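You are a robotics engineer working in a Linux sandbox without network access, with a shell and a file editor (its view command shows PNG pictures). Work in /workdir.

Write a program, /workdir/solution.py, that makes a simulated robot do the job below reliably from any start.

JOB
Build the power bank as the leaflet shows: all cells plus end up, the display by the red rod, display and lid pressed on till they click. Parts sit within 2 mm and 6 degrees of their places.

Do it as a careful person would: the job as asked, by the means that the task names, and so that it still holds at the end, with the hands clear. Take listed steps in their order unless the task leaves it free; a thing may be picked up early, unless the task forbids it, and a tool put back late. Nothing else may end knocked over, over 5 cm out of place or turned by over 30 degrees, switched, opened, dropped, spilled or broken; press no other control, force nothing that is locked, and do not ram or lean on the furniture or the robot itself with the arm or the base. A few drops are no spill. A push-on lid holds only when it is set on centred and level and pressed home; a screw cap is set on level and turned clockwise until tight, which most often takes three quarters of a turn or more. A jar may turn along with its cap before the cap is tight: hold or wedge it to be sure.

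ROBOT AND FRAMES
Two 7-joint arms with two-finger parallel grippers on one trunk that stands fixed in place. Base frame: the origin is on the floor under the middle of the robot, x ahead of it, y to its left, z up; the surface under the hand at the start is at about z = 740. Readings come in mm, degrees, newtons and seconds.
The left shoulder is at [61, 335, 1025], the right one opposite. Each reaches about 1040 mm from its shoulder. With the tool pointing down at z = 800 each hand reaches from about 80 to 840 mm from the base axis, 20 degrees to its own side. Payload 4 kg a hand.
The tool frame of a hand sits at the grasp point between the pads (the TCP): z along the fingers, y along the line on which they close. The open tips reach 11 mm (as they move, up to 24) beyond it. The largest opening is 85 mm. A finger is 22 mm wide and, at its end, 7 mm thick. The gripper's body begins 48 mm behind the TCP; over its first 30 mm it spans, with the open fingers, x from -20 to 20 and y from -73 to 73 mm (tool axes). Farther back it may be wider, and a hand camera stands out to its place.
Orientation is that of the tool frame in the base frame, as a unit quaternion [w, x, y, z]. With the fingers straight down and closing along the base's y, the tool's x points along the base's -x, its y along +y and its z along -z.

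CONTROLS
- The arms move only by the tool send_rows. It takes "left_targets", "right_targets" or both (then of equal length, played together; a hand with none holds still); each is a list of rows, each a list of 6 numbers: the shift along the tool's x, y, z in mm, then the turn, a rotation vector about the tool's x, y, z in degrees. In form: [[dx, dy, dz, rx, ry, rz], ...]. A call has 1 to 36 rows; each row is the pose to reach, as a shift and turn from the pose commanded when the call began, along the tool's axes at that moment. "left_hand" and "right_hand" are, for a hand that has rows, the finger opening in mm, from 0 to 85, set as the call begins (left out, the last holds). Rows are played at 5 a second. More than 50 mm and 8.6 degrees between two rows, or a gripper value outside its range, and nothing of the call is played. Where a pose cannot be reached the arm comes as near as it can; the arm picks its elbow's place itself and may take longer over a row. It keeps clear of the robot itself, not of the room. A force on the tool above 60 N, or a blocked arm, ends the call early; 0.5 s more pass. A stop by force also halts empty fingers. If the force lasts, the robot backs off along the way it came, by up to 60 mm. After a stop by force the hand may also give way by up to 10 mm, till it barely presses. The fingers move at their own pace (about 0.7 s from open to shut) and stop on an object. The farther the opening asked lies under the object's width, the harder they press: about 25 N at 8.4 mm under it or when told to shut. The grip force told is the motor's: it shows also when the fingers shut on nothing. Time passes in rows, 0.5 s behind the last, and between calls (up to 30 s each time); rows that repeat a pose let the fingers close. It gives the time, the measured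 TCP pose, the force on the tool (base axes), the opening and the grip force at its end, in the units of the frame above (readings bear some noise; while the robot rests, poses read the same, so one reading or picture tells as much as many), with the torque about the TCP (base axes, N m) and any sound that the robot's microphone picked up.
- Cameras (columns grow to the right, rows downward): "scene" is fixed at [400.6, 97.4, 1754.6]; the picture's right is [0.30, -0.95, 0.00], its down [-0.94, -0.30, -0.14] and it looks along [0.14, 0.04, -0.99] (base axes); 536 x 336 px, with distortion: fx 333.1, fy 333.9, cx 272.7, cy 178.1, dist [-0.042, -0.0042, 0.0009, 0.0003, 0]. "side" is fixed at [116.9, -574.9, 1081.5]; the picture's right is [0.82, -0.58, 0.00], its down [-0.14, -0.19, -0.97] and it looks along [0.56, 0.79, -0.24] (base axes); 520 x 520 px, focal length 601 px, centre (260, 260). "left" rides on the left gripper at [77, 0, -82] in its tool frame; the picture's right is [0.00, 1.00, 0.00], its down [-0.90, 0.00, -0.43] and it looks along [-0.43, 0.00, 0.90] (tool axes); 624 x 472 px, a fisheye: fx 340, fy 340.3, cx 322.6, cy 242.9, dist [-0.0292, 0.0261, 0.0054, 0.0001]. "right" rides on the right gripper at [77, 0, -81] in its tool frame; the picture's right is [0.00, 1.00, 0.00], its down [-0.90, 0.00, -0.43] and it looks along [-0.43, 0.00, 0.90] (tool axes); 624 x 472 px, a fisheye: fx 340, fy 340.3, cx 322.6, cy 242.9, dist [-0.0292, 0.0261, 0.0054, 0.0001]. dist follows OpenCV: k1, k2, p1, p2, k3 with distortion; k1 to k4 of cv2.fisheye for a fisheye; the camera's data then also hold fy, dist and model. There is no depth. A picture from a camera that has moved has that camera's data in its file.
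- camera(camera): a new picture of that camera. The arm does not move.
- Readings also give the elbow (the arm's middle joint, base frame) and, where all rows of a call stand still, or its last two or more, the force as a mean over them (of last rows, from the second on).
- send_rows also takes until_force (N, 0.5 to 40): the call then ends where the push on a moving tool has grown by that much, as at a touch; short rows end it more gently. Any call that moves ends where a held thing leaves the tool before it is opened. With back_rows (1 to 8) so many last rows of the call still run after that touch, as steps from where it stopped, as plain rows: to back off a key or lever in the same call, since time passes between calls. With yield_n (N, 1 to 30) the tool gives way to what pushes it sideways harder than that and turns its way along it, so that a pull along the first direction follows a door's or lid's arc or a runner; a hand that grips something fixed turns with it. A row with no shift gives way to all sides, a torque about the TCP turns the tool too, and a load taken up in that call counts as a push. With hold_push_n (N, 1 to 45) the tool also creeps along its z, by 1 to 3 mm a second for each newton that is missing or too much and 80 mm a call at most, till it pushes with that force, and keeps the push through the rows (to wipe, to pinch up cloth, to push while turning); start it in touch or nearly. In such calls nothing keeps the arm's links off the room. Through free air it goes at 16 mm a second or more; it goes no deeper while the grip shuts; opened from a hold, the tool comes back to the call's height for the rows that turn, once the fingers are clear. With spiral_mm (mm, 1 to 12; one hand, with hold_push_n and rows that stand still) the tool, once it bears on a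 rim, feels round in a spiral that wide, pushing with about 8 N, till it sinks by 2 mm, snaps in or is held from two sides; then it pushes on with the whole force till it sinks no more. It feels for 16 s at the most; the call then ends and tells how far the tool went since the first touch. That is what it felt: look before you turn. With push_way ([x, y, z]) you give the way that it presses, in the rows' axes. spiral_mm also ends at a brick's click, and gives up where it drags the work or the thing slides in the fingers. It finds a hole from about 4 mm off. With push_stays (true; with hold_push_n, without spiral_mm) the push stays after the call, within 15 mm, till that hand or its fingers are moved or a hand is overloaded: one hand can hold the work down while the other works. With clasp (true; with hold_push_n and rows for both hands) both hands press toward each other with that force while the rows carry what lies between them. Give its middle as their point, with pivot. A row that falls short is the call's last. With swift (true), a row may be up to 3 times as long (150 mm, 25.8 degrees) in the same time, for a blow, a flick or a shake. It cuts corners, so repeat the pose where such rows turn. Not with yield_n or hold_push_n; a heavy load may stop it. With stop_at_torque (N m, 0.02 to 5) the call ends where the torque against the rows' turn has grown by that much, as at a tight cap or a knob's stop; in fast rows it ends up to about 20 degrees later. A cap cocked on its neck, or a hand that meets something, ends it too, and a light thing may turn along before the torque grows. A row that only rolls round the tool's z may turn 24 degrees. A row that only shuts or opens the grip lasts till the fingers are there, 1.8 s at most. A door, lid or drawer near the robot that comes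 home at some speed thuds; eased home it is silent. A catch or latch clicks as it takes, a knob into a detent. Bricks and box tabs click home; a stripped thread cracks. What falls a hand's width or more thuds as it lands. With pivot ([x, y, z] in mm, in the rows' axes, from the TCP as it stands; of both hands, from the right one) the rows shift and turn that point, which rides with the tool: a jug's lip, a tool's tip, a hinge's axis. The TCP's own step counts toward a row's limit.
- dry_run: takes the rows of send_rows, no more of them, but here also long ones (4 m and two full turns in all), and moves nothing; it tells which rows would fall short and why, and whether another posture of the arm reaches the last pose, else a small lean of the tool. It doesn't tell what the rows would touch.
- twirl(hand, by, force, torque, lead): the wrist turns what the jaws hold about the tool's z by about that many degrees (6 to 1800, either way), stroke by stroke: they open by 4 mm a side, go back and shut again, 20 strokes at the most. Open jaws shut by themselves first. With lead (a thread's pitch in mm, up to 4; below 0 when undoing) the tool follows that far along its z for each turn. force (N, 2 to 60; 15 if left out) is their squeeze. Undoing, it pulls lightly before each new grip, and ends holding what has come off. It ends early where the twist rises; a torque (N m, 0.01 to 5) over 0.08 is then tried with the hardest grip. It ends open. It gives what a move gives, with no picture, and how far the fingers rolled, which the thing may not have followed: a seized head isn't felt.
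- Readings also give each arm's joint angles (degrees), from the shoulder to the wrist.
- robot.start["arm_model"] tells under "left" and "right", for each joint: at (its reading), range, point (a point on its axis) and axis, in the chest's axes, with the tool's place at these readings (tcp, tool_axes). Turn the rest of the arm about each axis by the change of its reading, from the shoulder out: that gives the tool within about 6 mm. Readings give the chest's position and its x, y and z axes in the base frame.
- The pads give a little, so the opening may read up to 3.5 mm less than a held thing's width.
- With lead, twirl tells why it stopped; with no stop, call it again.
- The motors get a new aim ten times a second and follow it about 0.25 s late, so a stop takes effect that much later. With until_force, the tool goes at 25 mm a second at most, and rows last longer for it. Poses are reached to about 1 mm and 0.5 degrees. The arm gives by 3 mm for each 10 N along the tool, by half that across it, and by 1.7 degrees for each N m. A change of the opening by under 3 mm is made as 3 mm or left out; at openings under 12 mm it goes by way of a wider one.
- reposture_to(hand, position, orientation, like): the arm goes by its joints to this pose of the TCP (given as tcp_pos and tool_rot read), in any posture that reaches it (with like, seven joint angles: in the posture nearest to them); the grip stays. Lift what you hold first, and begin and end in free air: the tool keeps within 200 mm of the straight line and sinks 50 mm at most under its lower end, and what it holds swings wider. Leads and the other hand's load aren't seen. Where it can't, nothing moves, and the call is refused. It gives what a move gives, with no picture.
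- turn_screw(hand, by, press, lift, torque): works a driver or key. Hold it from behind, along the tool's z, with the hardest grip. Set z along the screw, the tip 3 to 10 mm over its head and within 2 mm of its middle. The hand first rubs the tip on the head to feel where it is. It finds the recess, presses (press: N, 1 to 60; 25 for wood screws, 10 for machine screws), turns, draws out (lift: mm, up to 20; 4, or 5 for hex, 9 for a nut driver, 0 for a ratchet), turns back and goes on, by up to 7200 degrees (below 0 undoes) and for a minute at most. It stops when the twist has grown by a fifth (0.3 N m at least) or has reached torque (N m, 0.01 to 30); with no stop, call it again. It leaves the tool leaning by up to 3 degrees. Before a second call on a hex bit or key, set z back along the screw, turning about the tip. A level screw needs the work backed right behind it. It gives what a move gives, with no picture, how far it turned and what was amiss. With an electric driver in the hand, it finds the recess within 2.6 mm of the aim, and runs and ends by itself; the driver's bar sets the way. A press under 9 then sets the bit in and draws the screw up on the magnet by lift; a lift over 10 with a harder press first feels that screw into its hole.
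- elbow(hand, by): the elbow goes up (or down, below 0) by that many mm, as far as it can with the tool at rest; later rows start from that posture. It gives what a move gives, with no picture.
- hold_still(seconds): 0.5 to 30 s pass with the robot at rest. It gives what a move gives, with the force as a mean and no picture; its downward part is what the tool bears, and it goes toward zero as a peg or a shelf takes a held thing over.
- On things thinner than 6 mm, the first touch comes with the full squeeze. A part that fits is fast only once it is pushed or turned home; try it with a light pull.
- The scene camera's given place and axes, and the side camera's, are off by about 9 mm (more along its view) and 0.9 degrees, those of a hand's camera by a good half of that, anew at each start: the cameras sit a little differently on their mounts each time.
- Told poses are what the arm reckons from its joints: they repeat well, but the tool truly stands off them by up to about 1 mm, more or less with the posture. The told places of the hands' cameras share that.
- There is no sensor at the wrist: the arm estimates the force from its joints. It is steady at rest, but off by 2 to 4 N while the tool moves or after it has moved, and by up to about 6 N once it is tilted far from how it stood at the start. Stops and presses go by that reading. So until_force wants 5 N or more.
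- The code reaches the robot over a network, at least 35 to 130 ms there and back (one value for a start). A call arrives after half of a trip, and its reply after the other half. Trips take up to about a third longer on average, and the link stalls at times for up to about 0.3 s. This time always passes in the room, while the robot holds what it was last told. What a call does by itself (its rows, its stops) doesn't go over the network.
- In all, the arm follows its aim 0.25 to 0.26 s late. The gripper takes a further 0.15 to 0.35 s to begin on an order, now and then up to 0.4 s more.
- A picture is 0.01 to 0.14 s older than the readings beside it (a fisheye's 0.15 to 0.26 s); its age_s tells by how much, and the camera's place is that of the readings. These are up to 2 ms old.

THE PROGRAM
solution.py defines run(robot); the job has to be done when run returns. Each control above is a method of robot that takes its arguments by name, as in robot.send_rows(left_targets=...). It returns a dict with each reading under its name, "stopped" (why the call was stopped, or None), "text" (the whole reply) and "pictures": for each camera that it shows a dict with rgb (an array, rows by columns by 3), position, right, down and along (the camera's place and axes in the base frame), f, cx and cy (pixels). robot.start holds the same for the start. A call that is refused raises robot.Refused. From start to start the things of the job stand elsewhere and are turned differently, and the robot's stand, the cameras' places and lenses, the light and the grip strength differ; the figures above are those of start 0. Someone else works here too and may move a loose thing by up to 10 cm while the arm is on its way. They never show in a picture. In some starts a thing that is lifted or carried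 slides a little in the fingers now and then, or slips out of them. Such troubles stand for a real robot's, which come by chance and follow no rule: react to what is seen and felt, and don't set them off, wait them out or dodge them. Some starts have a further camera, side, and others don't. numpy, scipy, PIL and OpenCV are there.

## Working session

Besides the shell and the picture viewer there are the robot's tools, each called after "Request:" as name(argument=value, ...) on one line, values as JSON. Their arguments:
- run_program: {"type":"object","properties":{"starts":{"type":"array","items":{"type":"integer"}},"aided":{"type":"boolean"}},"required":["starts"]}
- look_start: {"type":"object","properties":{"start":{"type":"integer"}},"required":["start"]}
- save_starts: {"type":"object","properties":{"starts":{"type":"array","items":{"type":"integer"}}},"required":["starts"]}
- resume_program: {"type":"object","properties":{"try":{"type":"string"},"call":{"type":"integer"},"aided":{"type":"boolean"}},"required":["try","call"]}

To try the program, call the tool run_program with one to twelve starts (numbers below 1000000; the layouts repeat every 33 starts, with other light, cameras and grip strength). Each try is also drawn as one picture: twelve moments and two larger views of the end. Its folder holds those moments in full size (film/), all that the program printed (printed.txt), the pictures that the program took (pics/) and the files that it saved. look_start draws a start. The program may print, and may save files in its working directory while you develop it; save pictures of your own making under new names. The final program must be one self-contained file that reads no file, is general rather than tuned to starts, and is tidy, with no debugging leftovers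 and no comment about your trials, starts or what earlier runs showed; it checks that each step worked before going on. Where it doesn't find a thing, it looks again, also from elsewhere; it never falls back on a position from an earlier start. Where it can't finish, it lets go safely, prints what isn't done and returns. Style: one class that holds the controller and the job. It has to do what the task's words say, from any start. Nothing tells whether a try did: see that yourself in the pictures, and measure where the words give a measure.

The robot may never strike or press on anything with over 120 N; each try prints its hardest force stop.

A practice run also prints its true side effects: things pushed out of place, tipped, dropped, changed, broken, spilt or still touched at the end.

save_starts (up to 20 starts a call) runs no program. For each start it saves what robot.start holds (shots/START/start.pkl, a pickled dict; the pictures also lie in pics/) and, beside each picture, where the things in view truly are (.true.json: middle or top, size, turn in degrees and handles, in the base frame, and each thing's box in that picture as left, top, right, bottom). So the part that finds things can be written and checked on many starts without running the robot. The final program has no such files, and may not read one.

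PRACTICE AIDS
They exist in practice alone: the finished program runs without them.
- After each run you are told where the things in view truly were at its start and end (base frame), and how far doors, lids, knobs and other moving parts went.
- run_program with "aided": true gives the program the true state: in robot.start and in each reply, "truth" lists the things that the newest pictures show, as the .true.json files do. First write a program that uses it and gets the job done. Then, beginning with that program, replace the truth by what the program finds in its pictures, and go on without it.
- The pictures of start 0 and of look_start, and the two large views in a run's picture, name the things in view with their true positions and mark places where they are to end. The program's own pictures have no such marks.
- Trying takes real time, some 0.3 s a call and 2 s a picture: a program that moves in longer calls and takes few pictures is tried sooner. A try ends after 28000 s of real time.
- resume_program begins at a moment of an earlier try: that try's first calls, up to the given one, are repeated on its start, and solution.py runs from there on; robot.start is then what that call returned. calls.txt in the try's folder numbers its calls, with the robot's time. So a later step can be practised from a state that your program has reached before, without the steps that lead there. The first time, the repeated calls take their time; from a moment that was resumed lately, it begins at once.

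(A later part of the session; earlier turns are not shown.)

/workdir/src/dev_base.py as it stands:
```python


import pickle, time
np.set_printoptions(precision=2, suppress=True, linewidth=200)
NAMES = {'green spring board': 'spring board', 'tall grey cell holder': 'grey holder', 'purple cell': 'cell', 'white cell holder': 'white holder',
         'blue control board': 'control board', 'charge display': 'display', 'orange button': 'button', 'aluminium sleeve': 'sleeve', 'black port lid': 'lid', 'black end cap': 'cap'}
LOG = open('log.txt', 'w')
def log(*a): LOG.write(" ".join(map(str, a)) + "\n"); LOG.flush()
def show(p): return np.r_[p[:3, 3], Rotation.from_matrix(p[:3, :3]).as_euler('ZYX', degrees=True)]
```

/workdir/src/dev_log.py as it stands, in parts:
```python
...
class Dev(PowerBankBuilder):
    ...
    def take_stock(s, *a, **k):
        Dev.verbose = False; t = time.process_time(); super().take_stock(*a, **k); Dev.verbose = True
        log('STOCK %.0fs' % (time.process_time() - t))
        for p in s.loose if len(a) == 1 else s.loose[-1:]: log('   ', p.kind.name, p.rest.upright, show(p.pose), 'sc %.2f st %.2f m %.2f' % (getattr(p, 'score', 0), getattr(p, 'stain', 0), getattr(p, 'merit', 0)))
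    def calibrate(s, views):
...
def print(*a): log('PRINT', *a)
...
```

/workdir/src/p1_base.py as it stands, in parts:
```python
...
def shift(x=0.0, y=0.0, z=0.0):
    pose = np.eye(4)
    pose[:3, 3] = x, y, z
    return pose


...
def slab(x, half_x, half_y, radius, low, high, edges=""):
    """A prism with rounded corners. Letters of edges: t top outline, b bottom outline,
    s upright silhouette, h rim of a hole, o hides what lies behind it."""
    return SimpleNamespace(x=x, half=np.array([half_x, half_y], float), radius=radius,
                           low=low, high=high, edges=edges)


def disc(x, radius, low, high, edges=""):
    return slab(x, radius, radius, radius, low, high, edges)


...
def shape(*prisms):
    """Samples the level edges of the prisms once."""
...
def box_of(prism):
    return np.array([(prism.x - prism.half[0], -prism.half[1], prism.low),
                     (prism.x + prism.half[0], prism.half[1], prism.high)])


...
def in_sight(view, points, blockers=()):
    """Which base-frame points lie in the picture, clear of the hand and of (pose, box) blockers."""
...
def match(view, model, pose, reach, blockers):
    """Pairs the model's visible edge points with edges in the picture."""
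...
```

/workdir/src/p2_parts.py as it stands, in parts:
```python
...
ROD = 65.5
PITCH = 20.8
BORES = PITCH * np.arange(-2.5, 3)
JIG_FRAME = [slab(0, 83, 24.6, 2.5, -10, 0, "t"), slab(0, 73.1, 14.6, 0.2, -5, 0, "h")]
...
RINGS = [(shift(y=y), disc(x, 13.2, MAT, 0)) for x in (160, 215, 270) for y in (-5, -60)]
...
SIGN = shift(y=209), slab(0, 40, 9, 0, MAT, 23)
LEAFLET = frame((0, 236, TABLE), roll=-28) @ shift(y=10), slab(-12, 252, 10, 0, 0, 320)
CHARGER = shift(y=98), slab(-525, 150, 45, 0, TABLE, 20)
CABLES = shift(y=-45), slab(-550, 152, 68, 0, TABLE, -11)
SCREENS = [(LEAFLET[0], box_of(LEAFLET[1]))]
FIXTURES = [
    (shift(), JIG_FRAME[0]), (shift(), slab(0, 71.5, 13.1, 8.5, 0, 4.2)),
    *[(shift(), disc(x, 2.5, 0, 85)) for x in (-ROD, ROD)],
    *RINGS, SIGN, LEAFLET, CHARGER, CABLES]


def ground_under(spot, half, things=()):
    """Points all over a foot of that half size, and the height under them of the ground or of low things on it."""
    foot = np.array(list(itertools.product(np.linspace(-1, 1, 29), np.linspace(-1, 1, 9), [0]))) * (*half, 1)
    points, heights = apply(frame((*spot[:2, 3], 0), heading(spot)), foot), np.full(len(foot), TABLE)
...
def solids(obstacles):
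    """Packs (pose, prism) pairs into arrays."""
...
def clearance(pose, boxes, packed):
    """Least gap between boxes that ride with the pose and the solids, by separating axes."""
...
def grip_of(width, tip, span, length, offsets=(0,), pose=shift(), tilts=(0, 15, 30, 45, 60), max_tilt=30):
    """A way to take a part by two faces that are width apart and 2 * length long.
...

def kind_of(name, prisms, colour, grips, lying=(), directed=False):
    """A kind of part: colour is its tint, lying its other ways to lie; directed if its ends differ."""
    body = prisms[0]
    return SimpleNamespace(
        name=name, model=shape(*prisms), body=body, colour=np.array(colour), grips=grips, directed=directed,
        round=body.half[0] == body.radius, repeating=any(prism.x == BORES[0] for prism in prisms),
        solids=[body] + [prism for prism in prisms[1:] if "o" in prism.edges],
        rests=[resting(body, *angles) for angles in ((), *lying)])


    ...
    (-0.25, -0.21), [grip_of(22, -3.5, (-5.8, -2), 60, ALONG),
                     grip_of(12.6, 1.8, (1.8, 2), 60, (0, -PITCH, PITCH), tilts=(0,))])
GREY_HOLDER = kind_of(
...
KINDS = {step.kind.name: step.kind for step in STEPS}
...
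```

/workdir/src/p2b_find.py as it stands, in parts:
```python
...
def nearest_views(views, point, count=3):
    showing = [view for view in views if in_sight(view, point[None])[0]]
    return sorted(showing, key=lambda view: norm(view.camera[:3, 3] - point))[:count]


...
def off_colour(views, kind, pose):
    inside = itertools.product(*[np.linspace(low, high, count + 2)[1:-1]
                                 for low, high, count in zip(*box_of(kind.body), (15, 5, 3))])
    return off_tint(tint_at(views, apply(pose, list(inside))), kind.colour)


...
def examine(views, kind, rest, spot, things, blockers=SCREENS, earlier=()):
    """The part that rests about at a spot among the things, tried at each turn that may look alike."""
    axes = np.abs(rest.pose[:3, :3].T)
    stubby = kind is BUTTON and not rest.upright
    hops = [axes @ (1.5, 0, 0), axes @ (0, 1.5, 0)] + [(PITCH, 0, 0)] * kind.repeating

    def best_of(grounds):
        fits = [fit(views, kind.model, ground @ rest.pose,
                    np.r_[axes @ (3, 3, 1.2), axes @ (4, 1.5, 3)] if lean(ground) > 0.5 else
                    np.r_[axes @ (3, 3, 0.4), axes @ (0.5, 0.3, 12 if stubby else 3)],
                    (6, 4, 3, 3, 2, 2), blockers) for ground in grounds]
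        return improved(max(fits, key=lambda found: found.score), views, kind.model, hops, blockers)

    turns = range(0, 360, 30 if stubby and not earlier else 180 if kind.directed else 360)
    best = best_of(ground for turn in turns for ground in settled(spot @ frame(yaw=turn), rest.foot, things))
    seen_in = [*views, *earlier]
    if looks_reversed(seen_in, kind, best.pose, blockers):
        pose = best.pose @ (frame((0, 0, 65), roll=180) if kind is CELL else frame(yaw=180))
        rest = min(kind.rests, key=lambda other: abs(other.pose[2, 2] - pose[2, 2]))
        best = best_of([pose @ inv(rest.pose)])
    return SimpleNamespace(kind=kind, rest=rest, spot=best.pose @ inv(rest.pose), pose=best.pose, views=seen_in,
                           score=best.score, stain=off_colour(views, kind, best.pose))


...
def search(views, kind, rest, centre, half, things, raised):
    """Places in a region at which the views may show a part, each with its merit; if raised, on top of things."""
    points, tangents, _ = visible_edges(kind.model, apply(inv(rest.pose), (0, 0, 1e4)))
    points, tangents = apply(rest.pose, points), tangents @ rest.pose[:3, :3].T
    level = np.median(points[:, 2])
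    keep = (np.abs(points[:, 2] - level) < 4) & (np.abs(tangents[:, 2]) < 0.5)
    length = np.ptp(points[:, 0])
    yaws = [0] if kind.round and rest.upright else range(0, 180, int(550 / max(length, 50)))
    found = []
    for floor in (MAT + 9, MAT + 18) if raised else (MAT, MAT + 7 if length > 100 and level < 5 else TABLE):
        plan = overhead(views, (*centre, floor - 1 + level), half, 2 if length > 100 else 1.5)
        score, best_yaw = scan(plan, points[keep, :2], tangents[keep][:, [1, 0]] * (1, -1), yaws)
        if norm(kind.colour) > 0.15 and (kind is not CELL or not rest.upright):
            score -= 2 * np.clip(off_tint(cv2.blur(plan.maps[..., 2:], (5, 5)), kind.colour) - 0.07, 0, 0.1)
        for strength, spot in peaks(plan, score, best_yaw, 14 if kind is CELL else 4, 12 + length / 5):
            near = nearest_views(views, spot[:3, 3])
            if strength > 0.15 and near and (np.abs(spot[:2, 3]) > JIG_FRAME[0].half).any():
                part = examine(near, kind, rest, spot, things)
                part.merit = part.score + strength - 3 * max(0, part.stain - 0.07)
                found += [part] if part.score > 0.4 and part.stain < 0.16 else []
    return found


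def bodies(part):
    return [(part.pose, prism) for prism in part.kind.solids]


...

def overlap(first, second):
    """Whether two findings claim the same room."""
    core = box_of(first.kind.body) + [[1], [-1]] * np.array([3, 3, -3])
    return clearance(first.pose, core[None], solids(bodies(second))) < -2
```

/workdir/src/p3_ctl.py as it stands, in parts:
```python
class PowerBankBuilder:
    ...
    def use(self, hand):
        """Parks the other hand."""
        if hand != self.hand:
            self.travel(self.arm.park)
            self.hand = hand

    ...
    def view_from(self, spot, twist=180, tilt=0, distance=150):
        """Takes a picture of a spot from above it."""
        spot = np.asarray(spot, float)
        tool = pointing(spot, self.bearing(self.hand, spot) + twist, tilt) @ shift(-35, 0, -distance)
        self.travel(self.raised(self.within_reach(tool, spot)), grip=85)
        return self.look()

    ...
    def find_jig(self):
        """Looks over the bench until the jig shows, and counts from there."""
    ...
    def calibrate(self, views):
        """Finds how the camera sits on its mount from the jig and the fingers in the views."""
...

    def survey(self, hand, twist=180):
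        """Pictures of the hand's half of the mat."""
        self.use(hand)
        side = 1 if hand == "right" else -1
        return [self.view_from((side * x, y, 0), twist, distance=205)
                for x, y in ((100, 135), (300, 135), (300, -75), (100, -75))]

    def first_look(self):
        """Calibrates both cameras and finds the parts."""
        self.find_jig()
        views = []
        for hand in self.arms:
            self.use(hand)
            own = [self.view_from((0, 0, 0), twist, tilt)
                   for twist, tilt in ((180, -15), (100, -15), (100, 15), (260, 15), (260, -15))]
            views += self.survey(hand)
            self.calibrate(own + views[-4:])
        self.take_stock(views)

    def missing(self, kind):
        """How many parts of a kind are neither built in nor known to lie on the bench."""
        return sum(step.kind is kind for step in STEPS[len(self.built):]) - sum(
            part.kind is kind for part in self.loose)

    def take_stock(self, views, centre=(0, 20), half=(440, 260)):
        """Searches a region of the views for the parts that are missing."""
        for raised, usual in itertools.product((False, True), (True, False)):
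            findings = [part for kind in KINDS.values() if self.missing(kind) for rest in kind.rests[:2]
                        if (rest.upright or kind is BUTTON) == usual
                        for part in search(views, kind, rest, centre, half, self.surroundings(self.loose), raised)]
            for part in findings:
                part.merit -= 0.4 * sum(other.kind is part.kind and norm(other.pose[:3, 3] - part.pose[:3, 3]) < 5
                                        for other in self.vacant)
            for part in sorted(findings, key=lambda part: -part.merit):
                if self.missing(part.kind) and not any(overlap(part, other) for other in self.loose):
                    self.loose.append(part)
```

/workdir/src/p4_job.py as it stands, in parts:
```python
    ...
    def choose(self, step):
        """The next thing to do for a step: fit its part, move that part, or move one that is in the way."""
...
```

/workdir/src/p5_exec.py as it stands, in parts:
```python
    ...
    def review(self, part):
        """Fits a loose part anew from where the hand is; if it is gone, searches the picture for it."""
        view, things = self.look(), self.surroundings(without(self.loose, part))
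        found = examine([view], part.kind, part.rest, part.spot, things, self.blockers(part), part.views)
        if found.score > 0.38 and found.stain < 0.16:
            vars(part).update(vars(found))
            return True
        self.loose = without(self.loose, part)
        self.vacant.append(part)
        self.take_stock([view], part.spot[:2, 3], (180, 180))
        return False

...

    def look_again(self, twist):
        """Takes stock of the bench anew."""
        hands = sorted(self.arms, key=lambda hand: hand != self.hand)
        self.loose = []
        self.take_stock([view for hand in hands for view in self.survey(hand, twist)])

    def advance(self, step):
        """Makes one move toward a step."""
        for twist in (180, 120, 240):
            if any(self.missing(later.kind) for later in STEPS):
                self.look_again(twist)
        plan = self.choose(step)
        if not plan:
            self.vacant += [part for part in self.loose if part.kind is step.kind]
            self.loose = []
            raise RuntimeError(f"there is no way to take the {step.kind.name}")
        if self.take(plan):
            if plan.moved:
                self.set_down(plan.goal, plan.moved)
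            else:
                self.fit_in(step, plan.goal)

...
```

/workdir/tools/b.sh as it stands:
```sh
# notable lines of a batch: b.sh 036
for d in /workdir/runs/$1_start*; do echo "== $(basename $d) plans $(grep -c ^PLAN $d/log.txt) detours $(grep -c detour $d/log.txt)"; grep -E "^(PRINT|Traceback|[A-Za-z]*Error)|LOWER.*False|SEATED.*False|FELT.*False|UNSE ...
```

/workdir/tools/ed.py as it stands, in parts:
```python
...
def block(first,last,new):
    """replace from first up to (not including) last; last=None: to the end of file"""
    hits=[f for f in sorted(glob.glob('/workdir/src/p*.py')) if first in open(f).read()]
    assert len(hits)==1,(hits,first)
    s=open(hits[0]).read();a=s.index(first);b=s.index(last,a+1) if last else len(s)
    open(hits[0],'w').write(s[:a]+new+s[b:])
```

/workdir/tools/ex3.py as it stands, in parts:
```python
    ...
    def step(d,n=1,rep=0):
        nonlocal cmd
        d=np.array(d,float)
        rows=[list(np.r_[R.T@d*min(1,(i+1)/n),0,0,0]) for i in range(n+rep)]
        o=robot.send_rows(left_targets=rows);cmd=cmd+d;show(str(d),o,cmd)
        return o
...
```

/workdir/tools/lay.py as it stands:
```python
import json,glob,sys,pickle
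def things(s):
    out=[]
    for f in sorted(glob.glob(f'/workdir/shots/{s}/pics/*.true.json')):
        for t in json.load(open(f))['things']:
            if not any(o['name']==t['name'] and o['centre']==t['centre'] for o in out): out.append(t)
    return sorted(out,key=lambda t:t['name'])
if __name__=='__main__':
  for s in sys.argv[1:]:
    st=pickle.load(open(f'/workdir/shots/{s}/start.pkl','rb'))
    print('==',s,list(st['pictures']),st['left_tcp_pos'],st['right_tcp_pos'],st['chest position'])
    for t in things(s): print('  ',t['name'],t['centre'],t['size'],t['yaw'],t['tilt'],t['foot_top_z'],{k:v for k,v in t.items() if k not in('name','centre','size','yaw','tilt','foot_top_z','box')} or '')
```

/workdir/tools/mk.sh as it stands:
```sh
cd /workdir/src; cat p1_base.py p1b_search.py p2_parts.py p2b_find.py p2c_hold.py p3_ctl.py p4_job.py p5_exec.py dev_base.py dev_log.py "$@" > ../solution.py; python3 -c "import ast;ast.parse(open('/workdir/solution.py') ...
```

```bash
cd /workdir && ls runs | tail -15; ls runs/036_start334 | head -30; cat tools/lib.py; cat tools/ed.py
```

```text
033_start8
034_start8
035_start8
036_start334
036_start335
036_start341
036_start344
036_start346
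036_start347
036_start348
036_start349
036_start350
036_start351
036_start353
036_start355
calls.txt
film
film.png
log.txt
pics
printed.txt
solution.py
v00.pkl
v01.pkl
v02.pkl
v03.pkl
v04.pkl
v05.pkl
v06.pkl
v07.pkl
v08.pkl
v09.pkl
v10.pkl
v11.pkl
v12.pkl
v13.pkl
v14.pkl
v15.pkl
v16.pkl
v17.pkl
v18.pkl
v19.pkl
v20.pkl
v21.pkl
v22.pkl
import sys,pickle,glob,os,time;sys.path.insert(0,'/workdir/tools')
src=''.join(open(f).read() for f in sorted(glob.glob('/workdir/src/p[0-9]*.py'),key=lambda f:f.replace('_',' ')))
exec(src)
np.set_printoptions(precision=2,suppress=True,linewidth=200)
from mont import grid,gam
def show(p): return np.r_[p[:3, 3], Rotation.from_matrix(p[:3, :3]).as_euler('ZYX', degrees=True)]
def lv(run,n):
    run=run.rstrip('/');d=f'/workdir/runs/{run}';d=d if os.path.isdir(d) else sorted(glob.glob(d+'*'))[0]
    v=SimpleNamespace(**pickle.load(open(f'{d}/v{n:02d}.pkl','rb')));v.image=cv2.GaussianBlur(v.image.astype(np.float32),(0,0),.6) if v.image.dtype==np.uint8 else v.image.astype(np.float32)
    if not hasattr(v,'hand_boxes'): v.hand_boxes=hand_boxes(v.opening)[1:]+[[-1.2],[1.2]]
    return v
def rgb(v): return gam(np.clip(v.image,0,255),.7)
def crop(v,X,r,size=400,fits=()):
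    c=project(v,apply(inv(v.camera),X));s=size/(2*r)
    A=np.array([[s,0,size/2-s*c[0]],[0,s,size/2-s*c[1]]])
    im=cv2.warpAffine(rgb(v),A,(size,size),flags=cv2.INTER_CUBIC)
    for f in fits:
        for m in f.matches:
            if m.view is v:
                for u,o,g in zip(m.pixels,m.offsets,m.contrast):
                    q=A@np.r_[u,1];cv2.circle(im,(int(round(q[0])),int(round(q[1]))),1,(0,255,0) if abs(o)<.7 and g>8 else (255,0,0),0)
    return im
CAL=pickle.load(open('/workdir/tools/cal17.pkl','rb'))
def survey17(s,idx=(7,8,9,10,17,18,19,20)):
    V=[lv(f'017_start{s}',i) for i in idx]
    for v in V: v.camera=v.tool@CAL[s,v.hand][0]
    return V,CAL[s,'left'][1]

from lay import things
NAMES = {'green spring board': 'spring board', 'tall grey cell holder': 'grey holder', 'purple cell': 'cell', 'white cell holder': 'white holder',
         'blue control board': 'control board', 'charge display': 'display', 'orange button': 'button', 'aluminium sleeve': 'sleeve', 'black port lid': 'lid'}
import glob
def rep(old,new,count=1):
    hits=[f for f in sorted(glob.glob('/workdir/src/p*.py'))+['/workdir/src/dev_log.py'] if old in open(f).read()]
    assert len(hits)==1,(hits,old)
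    s=open(hits[0]).read();assert count==0 or s.count(old)==count,(s.count(old),old)
    open(hits[0],'w').write(s.replace(old,new))
def block(first,last,new):
    """replace from first up to (not including) last; last=None: to the end of file"""
    hits=[f for f in sorted(glob.glob('/workdir/src/p*.py')) if first in open(f).read()]
    assert len(hits)==1,(hits,first)
    s=open(hits[0]).read();a=s.index(first);b=s.index(last,a+1) if last else len(s)
    open(hits[0],'w').write(s[:a]+new+s[b:])
```

```bash
cd /workdir && python3 - <<'E'
import glob,re,collections
D=collections.defaultdict(list)
for f in sorted(glob.glob('runs/03[0-6]*/log.txt')):
    for l in open(f):
        m=re.match(r'    ([a-z ]+) (True|False) \[(.*)\] sc (\S+) st (\S+) m (\S+)',l)
        if m and float(m[6])>0: D[m[1],m[2]].append((float(m[6]),float(m[4]),float(m[5]),f[5:17],[round(float(x)) for x in m[3].split()[:3]]))
for k,v in D.items():
    v.sort();print(k,len(v),'maxstain',sorted(x[2] for x in v)[-4:]);print('   ',v[:5])
E
```

```text
('control board', 'True') 31 maxstain [0.03, 0.03, 0.03, 0.05]
    [(1.1, 0.52, 0.0, '030_start1/l', [-28, 85, -10]), (1.1, 0.52, 0.01, '030_start1/l', [-28, 85, -10]), (1.1, 0.53, 0.0, '030_start1/l', [-28, 85, -10]), (1.27, 0.75, 0.0, '030_start8/l', [322, 218, -12]), (1.28, 0.75, 0.01, '030_start8/l', [322, 219, -12])]
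('spring board', 'True') 16 maxstain [0.11, 0.11, 0.12, 0.12]
    [(1.19, 0.71, 0.12, '030_start103', [215, 110, -3]), (1.23, 0.75, 0.11, '036_start347', [215, 110, -3]), (1.26, 0.78, 0.12, '030_start32/', [215, 110, -4]), (1.27, 0.75, 0.11, '036_start355', [215, 110, -4]), (1.28, 0.72, 0.08, '036_start349', [215, 110, -4])]
('white holder', 'True') 29 maxstain [0.02, 0.02, 0.03, 0.04]
    [(1.13, 0.57, 0.02, '036_start341', [-258, 11, -10]), (1.18, 0.57, 0.02, '036_start344', [-215, 9, -11]), (1.18, 0.6, 0.02, '036_start344', [-214, 9, -10]), (1.19, 0.87, 0.02, '036_start348', [5, 130, -10]), (1.2, 0.64, 0.02, '036_start349', [-215, 10, -11])]
('button', 'True') 33 maxstain [0.04, 0.04, 0.04, 0.05]
    [(1.05, 0.49, 0.01, '030_start103', [20, 70, -11]), (1.06, 0.5, 0.01, '030_start103', [20, 70, -11]), (1.07, 0.53, 0.01, '030_start103', [20, 69, -11]), (1.09, 0.53, 0.02, '030_start103', [20, 70, -10]), (1.09, 0.54, 0.02, '030_start103', [20, 70, -11])]
('grey holder', 'True') 16 maxstain [0.03, 0.04, 0.04, 0.04]
    [(1.22, 0.71, 0.04, '036_start335', [-215, 70, -10]), (1.25, 0.62, 0.02, '030_start1/l', [-179, 84, -11]), (1.34, 0.73, 0.03, '036_start344', [-215, 69, -11]), (1.36, 0.73, 0.01, '030_start32/', [-206, 166, -11]), (1.36, 0.76, 0.03, '036_start346', [-112, 64, -11])]
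('sleeve', 'True') 33 maxstain [0.03, 0.03, 0.03, 0.03]
    [(1.24, 0.44, 0.02, '030_start1/l', [-260, 135, -12]), (1.24, 0.44, 0.02, '030_start1/l', [-260, 136, -12]), (1.25, 0.41, 0.03, '030_start1/l', [-216, 139, -11]), (1.26, 0.45, 0.02, '030_start1/l', [-260, 135, -12]), (1.27, 0.5, 0.02, '030_start32/', [-317, 109, -11])]
('cell', 'True') 111 maxstain [0.05, 0.05, 0.05, 0.13]
    [(0.55, 0.41, 0.13, '036_start334', [176, 263, -16]), (1.1, 0.61, 0.01, '036_start344', [178, -131, -17]), (1.14, 0.49, 0.04, '036_start349', [160, -5, -11]), (1.15, 0.52, 0.03, '036_start341', [215, -5, -10]), (1.16, 0.49, 0.05, '030_start103', [215, -5, -11])]
('lid', 'True') 39 maxstain [0.03, 0.03, 0.03, 0.03]
    [(0.9, 0.51, 0.0, '036_start346', [15, -49, -11]), (1.08, 0.77, 0.0, '036_start346', [95, 251, -16]), (1.09, 0.59, 0.03, '030_start1/l', [-220, -95, -11]), (1.1, 0.6, 0.03, '030_start1/l', [-220, -95, -11]), (1.12, 0.62, 0.03, '030_start1/l', [-220, -94, -11])]
('display', 'True') 33 maxstain [0.02, 0.02, 0.03, 0.03]
    [(0.89, 0.55, 0.02, '030_start103', [245, 163, -11]), (0.9, 0.55, 0.02, '030_start103', [245, 163, -11]), (0.9, 0.56, 0.02, '030_start103', [245, 163, -11]), (0.91, 0.56, 0.02, '030_start103', [245, 163, -11]), (0.92, 0.57, 0.0, '036_start353', [279, 182, -10])]
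('cell', 'False') 15 maxstain [0.12, 0.15, 0.15, 0.16]
    [(0.28, 0.76, 0.03, '030_start103', [236, -7, -2]), (0.62, 0.41, 0.15, '036_start334', [47, 132, 12]), (0.67, 0.41, 0.15, '036_start334', [114, 229, -7]), (0.68, 0.76, 0.03, '030_start103', [236, -7, -2]), (0.9, 0.4, 0.12, '036_start334', [21, 133, 7])]
('button', 'False') 2 maxstain [0.0, 0.16]
    [(0.61, 0.41, 0.16, '030_start32/', [-12, 217, -3]), (1.31, 0.71, 0.0, '030_start32/', [345, 148, -9])]
('sleeve', 'False') 3 maxstain [0.04, 0.04, 0.05]
    [(0.96, 0.41, 0.05, '030_start8/l', [-274, -117, -2]), (1.18, 0.62, 0.04, '030_start8/l', [-281, -119, -3]), (1.44, 0.69, 0.04, '036_start347', [-274, 173, 4])]
```

```bash
cd /workdir && grep -h "REVIEW.*True" runs/03[0-6]*/log.txt | sed -E 's/ +REVIEW ([a-z ]+) True.*sc (\S+) st (\S+)/\1,\2,\3/' | python3 -c "
import sys,collections
D=collections.defaultdict(list)
for l in sys.stdin:
    k,a,b=l.strip().split(',');D[k].append((float(a),float(b)))
for k,v in D.items(): print(k,len(v),sorted(x[0] for x in v)[:4],sorted(x[1] for x in v)[-4:])
"; grep -h "^CAL left" runs/03[06]*/log.txt | cut -c1-60 | head -20; grep -h -B1 "slipped" runs/03[0-6]*/log.txt | grep -v "^--" | sed 's/np.float64//;s/STOP stopped in row.*measured one//' | cut -c1-110
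```

```text
spring board 20 [0.61, 0.63, 0.64, 0.65] [0.02, 0.02, 0.03, 0.05]
sleeve 18 [0.44, 0.58, 0.59, 0.62] [0.03, 0.04, 0.04, 0.04]
grey holder 16 [0.76, 0.76, 0.81, 0.83] [0.05, 0.05, 0.05, 0.05]
cell 119 [0.41, 0.5, 0.52, 0.52] [0.05, 0.06, 0.06, 0.16]
white holder 15 [0.66, 0.67, 0.74, 0.75] [0.03, 0.03, 0.03, 0.04]
control board 17 [0.67, 0.67, 0.68, 0.81] [0.03, 0.04, 0.04, 0.05]
display 27 [0.52, 0.54, 0.55, 0.55] [0.04, 0.04, 0.05, 0.05]
button 17 [0.52, 0.53, 0.6, 0.61] [0.02, 0.02, 0.02, 0.03]
lid 13 [0.68, 0.7, 0.73, 0.74] [0.03, 0.03, 0.03, 0.03]
CAL left [570.02 129.92 756.21 -90.16   0.     0.  ] [ 1.94 
CAL left [570.03 230.85 755.91 -89.98   0.     0.  ] [ 2.07 
CAL left [569.73 230.66 756.24 -90.03   0.     0.  ] [ 2.55 
CAL left [570.17 130.48 756.55 -90.11   0.     0.  ] [ 4.49 
CAL left [570.12 230.02 756.29 -90.09   0.     0.  ] [ 6.31 
CAL left [620.5  180.09 756.5  -90.03   0.     0.  ] [-3.31 
CAL left [569.88 130.81 756.67 -90.13   0.     0.  ] [ 0.64 
CAL left [569.65 130.16 756.4  -90.32   0.     0.  ] [ 1.72 
CAL left [569.81 130.64 756.25 -90.14   0.     0.  ] [ 8.54 
CAL left [570.36 129.74 756.76 -90.09   0.     0.  ] [-3.28 
CAL left [570.61 230.02 756.69 -90.12   0.     0.  ] [ 3.88 
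CAL left [570.19 131.12 756.46 -89.97   0.     0.  ] [-2.84 
CAL left [570.1  130.61 756.34 -90.16   0.     0.  ] [-3.78 
CAL left [570.31 130.5  755.99 -90.01   0.     0.  ] [ 2.99 
CAL left [570.27 130.64 756.44 -90.     0.     0.  ] [-2.23 
CAL left [569.41 130.87 756.41 -90.06   0.     0.  ] [ 1.9  
  mv l call 425 t 771 [-30.15  62.9  138.69  78.91] e [  3.21 -24.58 -17.58]   F [1.0, -0.3, 0.5] o 0.0  load 
PRINT Setback: the control board slipped out of the fingers
  mv l call 247 t 406 [194.14 -20.11 176.49  77.69] e [-163.34   32.33  -16.56]   F [-1.8, -1.2, -0.3] o 0.0 t
PRINT Setback: the cell slipped out of the fingers
  mv l call 197 t 344 [ 11.07 -46.45 175.25 160.57] e [-21.56   6.24 -16.43]   F [-0.5, -0.5, 0.1] o 0.0 thud 
PRINT Setback: the cell slipped out of the fingers
  mv l call 448 t 778 [  -1.34  114.83  151.15 -179.81] e [ -0.1    0.66 -47.77] 9 STOP  F [0.8, 0.3, 2.7] o 0
PRINT Setback: the sleeve slipped out of the fingers
  mv r call 252 t 424 [ 161.83 -164.19  138.07  -93.17] e [-252.56 -106.14 -117.65]   F [-1.4, 1.0, -3.7] o 0.
PRINT Setback: the cell slipped out of the fingers
  mv l call 125 t 235 [-40.28 -50.28 176.33 175.03] e [-11.4    1.86 -16.87]   F [-2.0, -1.8, 0.4] o 0.0  load
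PRINT Setback: the cell slipped out of the fingers
  mv l call 201 t 346 [ 50.74 -49.97 177.4  152.83] e [-40.31   2.57 -17.49]   F [1.2, -0.5, 0.2] o 0.0 thud l
PRINT Setback: the cell slipped out of the fingers
  mv r call 268 t 474 [201.53 -37.31 175.51  93.51] e [-170.4    14.86  -16.4 ]   F [0.8, 0.9, -0.6] o 0.0 thu
PRINT Setback: the cell slipped out of the fingers
  mv r call 415 t 726 [ 125.17   89.29  137.01 -179.6 ] e [-83.19  49.59 -15.58]   F [1.2, 0.3, -1.1] o 0.0 th
PRINT Setback: the display slipped out of the fingers
  mv l call 435 t 729 [  -0.26  -39.11  130.05 -179.7 ] e [ 0.51  0.85 -0.33]   F [1.8, -0.9, 0.8] o 16.0 thud
PRINT Setback: the lid slipped out of the fingers
  mv l call 402 t 683 [-227.1   154.6   196.54  129.71] e [226.58  97.97  -3.79]   F [-0.9, -1.4, 0.3] o 0.0  
PRINT Setback: the sleeve slipped out of the fingers
  mv l call 151 t 268 [ 71.39 -26.9  176.26  99.22] e [-102.65   25.4   -16.21]   F [0.8, -1.4, 1.8] o 0.0 thu
PRINT Setback: the cell slipped out of the fingers
```

```bash
cd /workdir && cp -r src src_036 && cat > /tmp/e1.py <<'E'
import sys; sys.path.insert(0,'/workdir/tools'); from ed import *
rep('''SCREENS = [(LEAFLET[0], box_of(LEAFLET[1]))]
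FIXTURES = [
    (shift(), JIG_FRAME[0]), (shift(), slab(0, 71.5, 13.1, 8.5, 0, 4.2)),
    *[(shift(), disc(x, 2.5, 0, 85)) for x in (-ROD, ROD)],
    *RINGS, SIGN, LEAFLET, CHARGER, CABLES]
''','''SCREENS = [(LEAFLET[0], box_of(LEAFLET[1]))]
FIXTURES = [
    (shift(), JIG_FRAME[0]), (shift(), slab(0, 71.5, 13.1, 8.5, 0, 4.2)),
    *[(shift(), disc(x, 2.5, 0, 85)) for x in (-ROD, ROD)],
    *RINGS, SIGN, LEAFLET, CHARGER, CABLES]

# Regions to search: the spots that the right hand looks at (the left one mirrors them), middle and half size.
ON_MAT = ((100, 135), (300, 135), (300, -75), (100, -75)), (0, 20), (440, 260)
ROUND_MAT = ((100, -250), (340, -250), (500, -130), (500, 90)), (0, -80), (660, 360)
''')
rep('''def kind_of(name, prisms, colour, grips, lying=(), directed=False):
    """A kind of part: colour is its tint, lying its other ways to lie; directed if its ends differ."""''',
'''def kind_of(name, prisms, colour, grips, lying=(), directed=False, mottle=0.11):
    """A kind of part: colour is its tint and mottle how far it may look off that,
    lying its other ways to lie; directed if its ends differ."""''')
rep('''        name=name, model=shape(*prisms), body=body, colour=np.array(colour), grips=grips, directed=directed,
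        round=body.half[0] == body.radius, repeating=any(prism.x == BORES[0] for prism in prisms),''',
'''        name=name, model=shape(*prisms), body=body, colour=np.array(colour), mottle=mottle, grips=grips,
        directed=directed, round=body.half[0] == body.radius, repeating=any(prism.x == BORES[0] for prism in prisms),''')
rep('''grip_of(12.6, 1.8, (1.8, 2), 60, (0, -PITCH, PITCH), tilts=(0,))])''','''grip_of(12.6, 1.8, (1.8, 2), 60, (0, -PITCH, PITCH), tilts=(0,))], mottle=0.17)''')
rep('''    showing = [view for view in views if in_sight(view, point[None])[0]]''','''    showing = [view for view in views if in_sight(view, point[None], SCREENS)[0]]''')
rep('''    return SimpleNamespace(kind=kind, rest=rest, spot=best.pose @ inv(rest.pose), pose=best.pose, views=seen_in,
                           score=best.score, stain=off_colour(views, kind, best.pose))''',
'''    stain = off_colour(views, kind, best.pose)
    return SimpleNamespace(kind=kind, rest=rest, spot=best.pose @ inv(rest.pose), pose=best.pose, views=seen_in,
                           score=best.score, stain=stain, shows=best.score > 0.38 and stain < kind.mottle)''')
rep('''                found += [part] if part.score > 0.4 and part.stain < 0.16 else []''',
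'''                found += [part] if part.shows and not overlap(part, [SIGN, LEAFLET, CHARGER]) else []''')
rep('''def overlap(first, second):
    """Whether two findings claim the same room."""
    core = box_of(first.kind.body) + [[1], [-1]] * np.array([3, 3, -3])
    return clearance(first.pose, core[None], solids(bodies(second))) < -2''',
'''def overlap(part, things):
    """Whether a finding claims the room of one of the things."""
    core = box_of(part.kind.body) + [[1], [-1]] * np.array([3, 3, -3])
    return clearance(part.pose, core[None], solids(things)) < -2''')
rep('''        if found.score > 0.38 and found.stain < 0.16:''','''        if found.shows:''')
rep('''    def survey(self, hand, twist=180):
        """Pictures of the hand's half of the mat."""
        self.use(hand)
        side = 1 if hand == "right" else -1
        return [self.view_from((side * x, y, 0), twist, distance=205)
                for x, y in ((100, 135), (300, 135), (300, -75), (100, -75))]''',
'''    def survey(self, hand, spots, twist=180):
        """Pictures of the hand's half of a region."""
        self.use(hand)
        side = 1 if hand == "right" else -1
        return [self.view_from((side * x, y, 0), twist, distance=205) for x, y in spots]''')
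rep('''        self.find_jig()
        views = []
''','''        self.find_jig()
        views, (spots, *region) = [], ON_MAT
''')
rep('''            views += self.survey(hand)
            self.calibrate(own + views[-4:])
        self.take_stock(views)''','''            views += self.survey(hand, spots)
            self.calibrate(own + views[-len(spots):])
        self.take_stock(views, *region)''')
rep('''    def take_stock(self, views, centre=(0, 20), half=(440, 260)):
        """Searches a region of the views for the parts that are missing."""''',
'''    def take_stock(self, views, centre, half, least=0.8):
        """Searches a region of the views for the parts that are missing, down to a least merit."""''')
rep('''                if self.missing(part.kind) and not any(overlap(part, other) for other in self.loose):
                    self.loose.append(part)''','''                if (part.merit > least and self.missing(part.kind)
                        and not any(overlap(part, bodies(other)) for other in self.loose)):
                    self.loose.append(part)''')
block('''    def look_again(self, twist):''','''        plan = self.choose(step)''','''    def look_again(self):
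        """Takes stock anew while a part is missing: on the mat and round it, from ever other sides."""
        for twist, least in ((180, 0.8), (120, 0.6), (240, 0)):
            views = []
            for spots, *region in (ON_MAT, ROUND_MAT):
                if not any(map(self.missing, KINDS.values())):
                    return
                self.loose = self.loose if views else []
                for hand in sorted(self.arms, key=lambda hand: hand != self.hand):
                    views += self.survey(hand, spots, twist)
                self.take_stock(views, *region, least)

    def advance(self, step):
        """Makes one move toward a step."""
        self.look_again()
''')
rep("for p in s.loose if len(a) == 1 else s.loose[-1:]:","for p in s.loose if len(a[0]) > 1 else s.loose[-1:]:")
E
python3 /tmp/e1.py && bash tools/mk.sh && cat tools/lay.py | head -30; grep -n "ALONG" src/p2_parts.py
```

```text
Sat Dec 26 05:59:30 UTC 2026
import json,glob,sys,pickle
def things(s):
    out=[]
    for f in sorted(glob.glob(f'/workdir/shots/{s}/pics/*.true.json')):
        for t in json.load(open(f))['things']:
            if not any(o['name']==t['name'] and o['centre']==t['centre'] for o in out): out.append(t)
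    return sorted(out,key=lambda t:t['name'])
if __name__=='__main__':
  for s in sys.argv[1:]:
    st=pickle.load(open(f'/workdir/shots/{s}/start.pkl','rb'))
    print('==',s,list(st['pictures']),st['left_tcp_pos'],st['right_tcp_pos'],st['chest position'])
    for t in things(s): print('  ',t['name'],t['centre'],t['size'],t['yaw'],t['tilt'],t['foot_top_z'],{k:v for k,v in t.items() if k not in('name','centre','size','yaw','tilt','foot_top_z','box')} or '')
118:ALONG = (0, -18, 18, -36, 36)
121:    (-0.25, -0.21), [grip_of(22, -3.5, (-5.8, -2), 60, ALONG),
125:    NEUTRAL, [grip_of(24, 5, (2, 11), 60, ALONG)])
136:    NEUTRAL, [grip_of(24, 2.5, (2, 7), 60, ALONG)])
155:    (-0.07, -0.06), [grip_of(29.2, 63, (40, 75), 60, ALONG)], [(0, 90)])
159:    NEUTRAL, [grip_of(29, 4.5, (2, 4.5), 60, ALONG[:3], max_tilt=0),
160:              grip_of(29, 2, (2, 5), 60, ALONG, max_tilt=-1)], directed=True)
```

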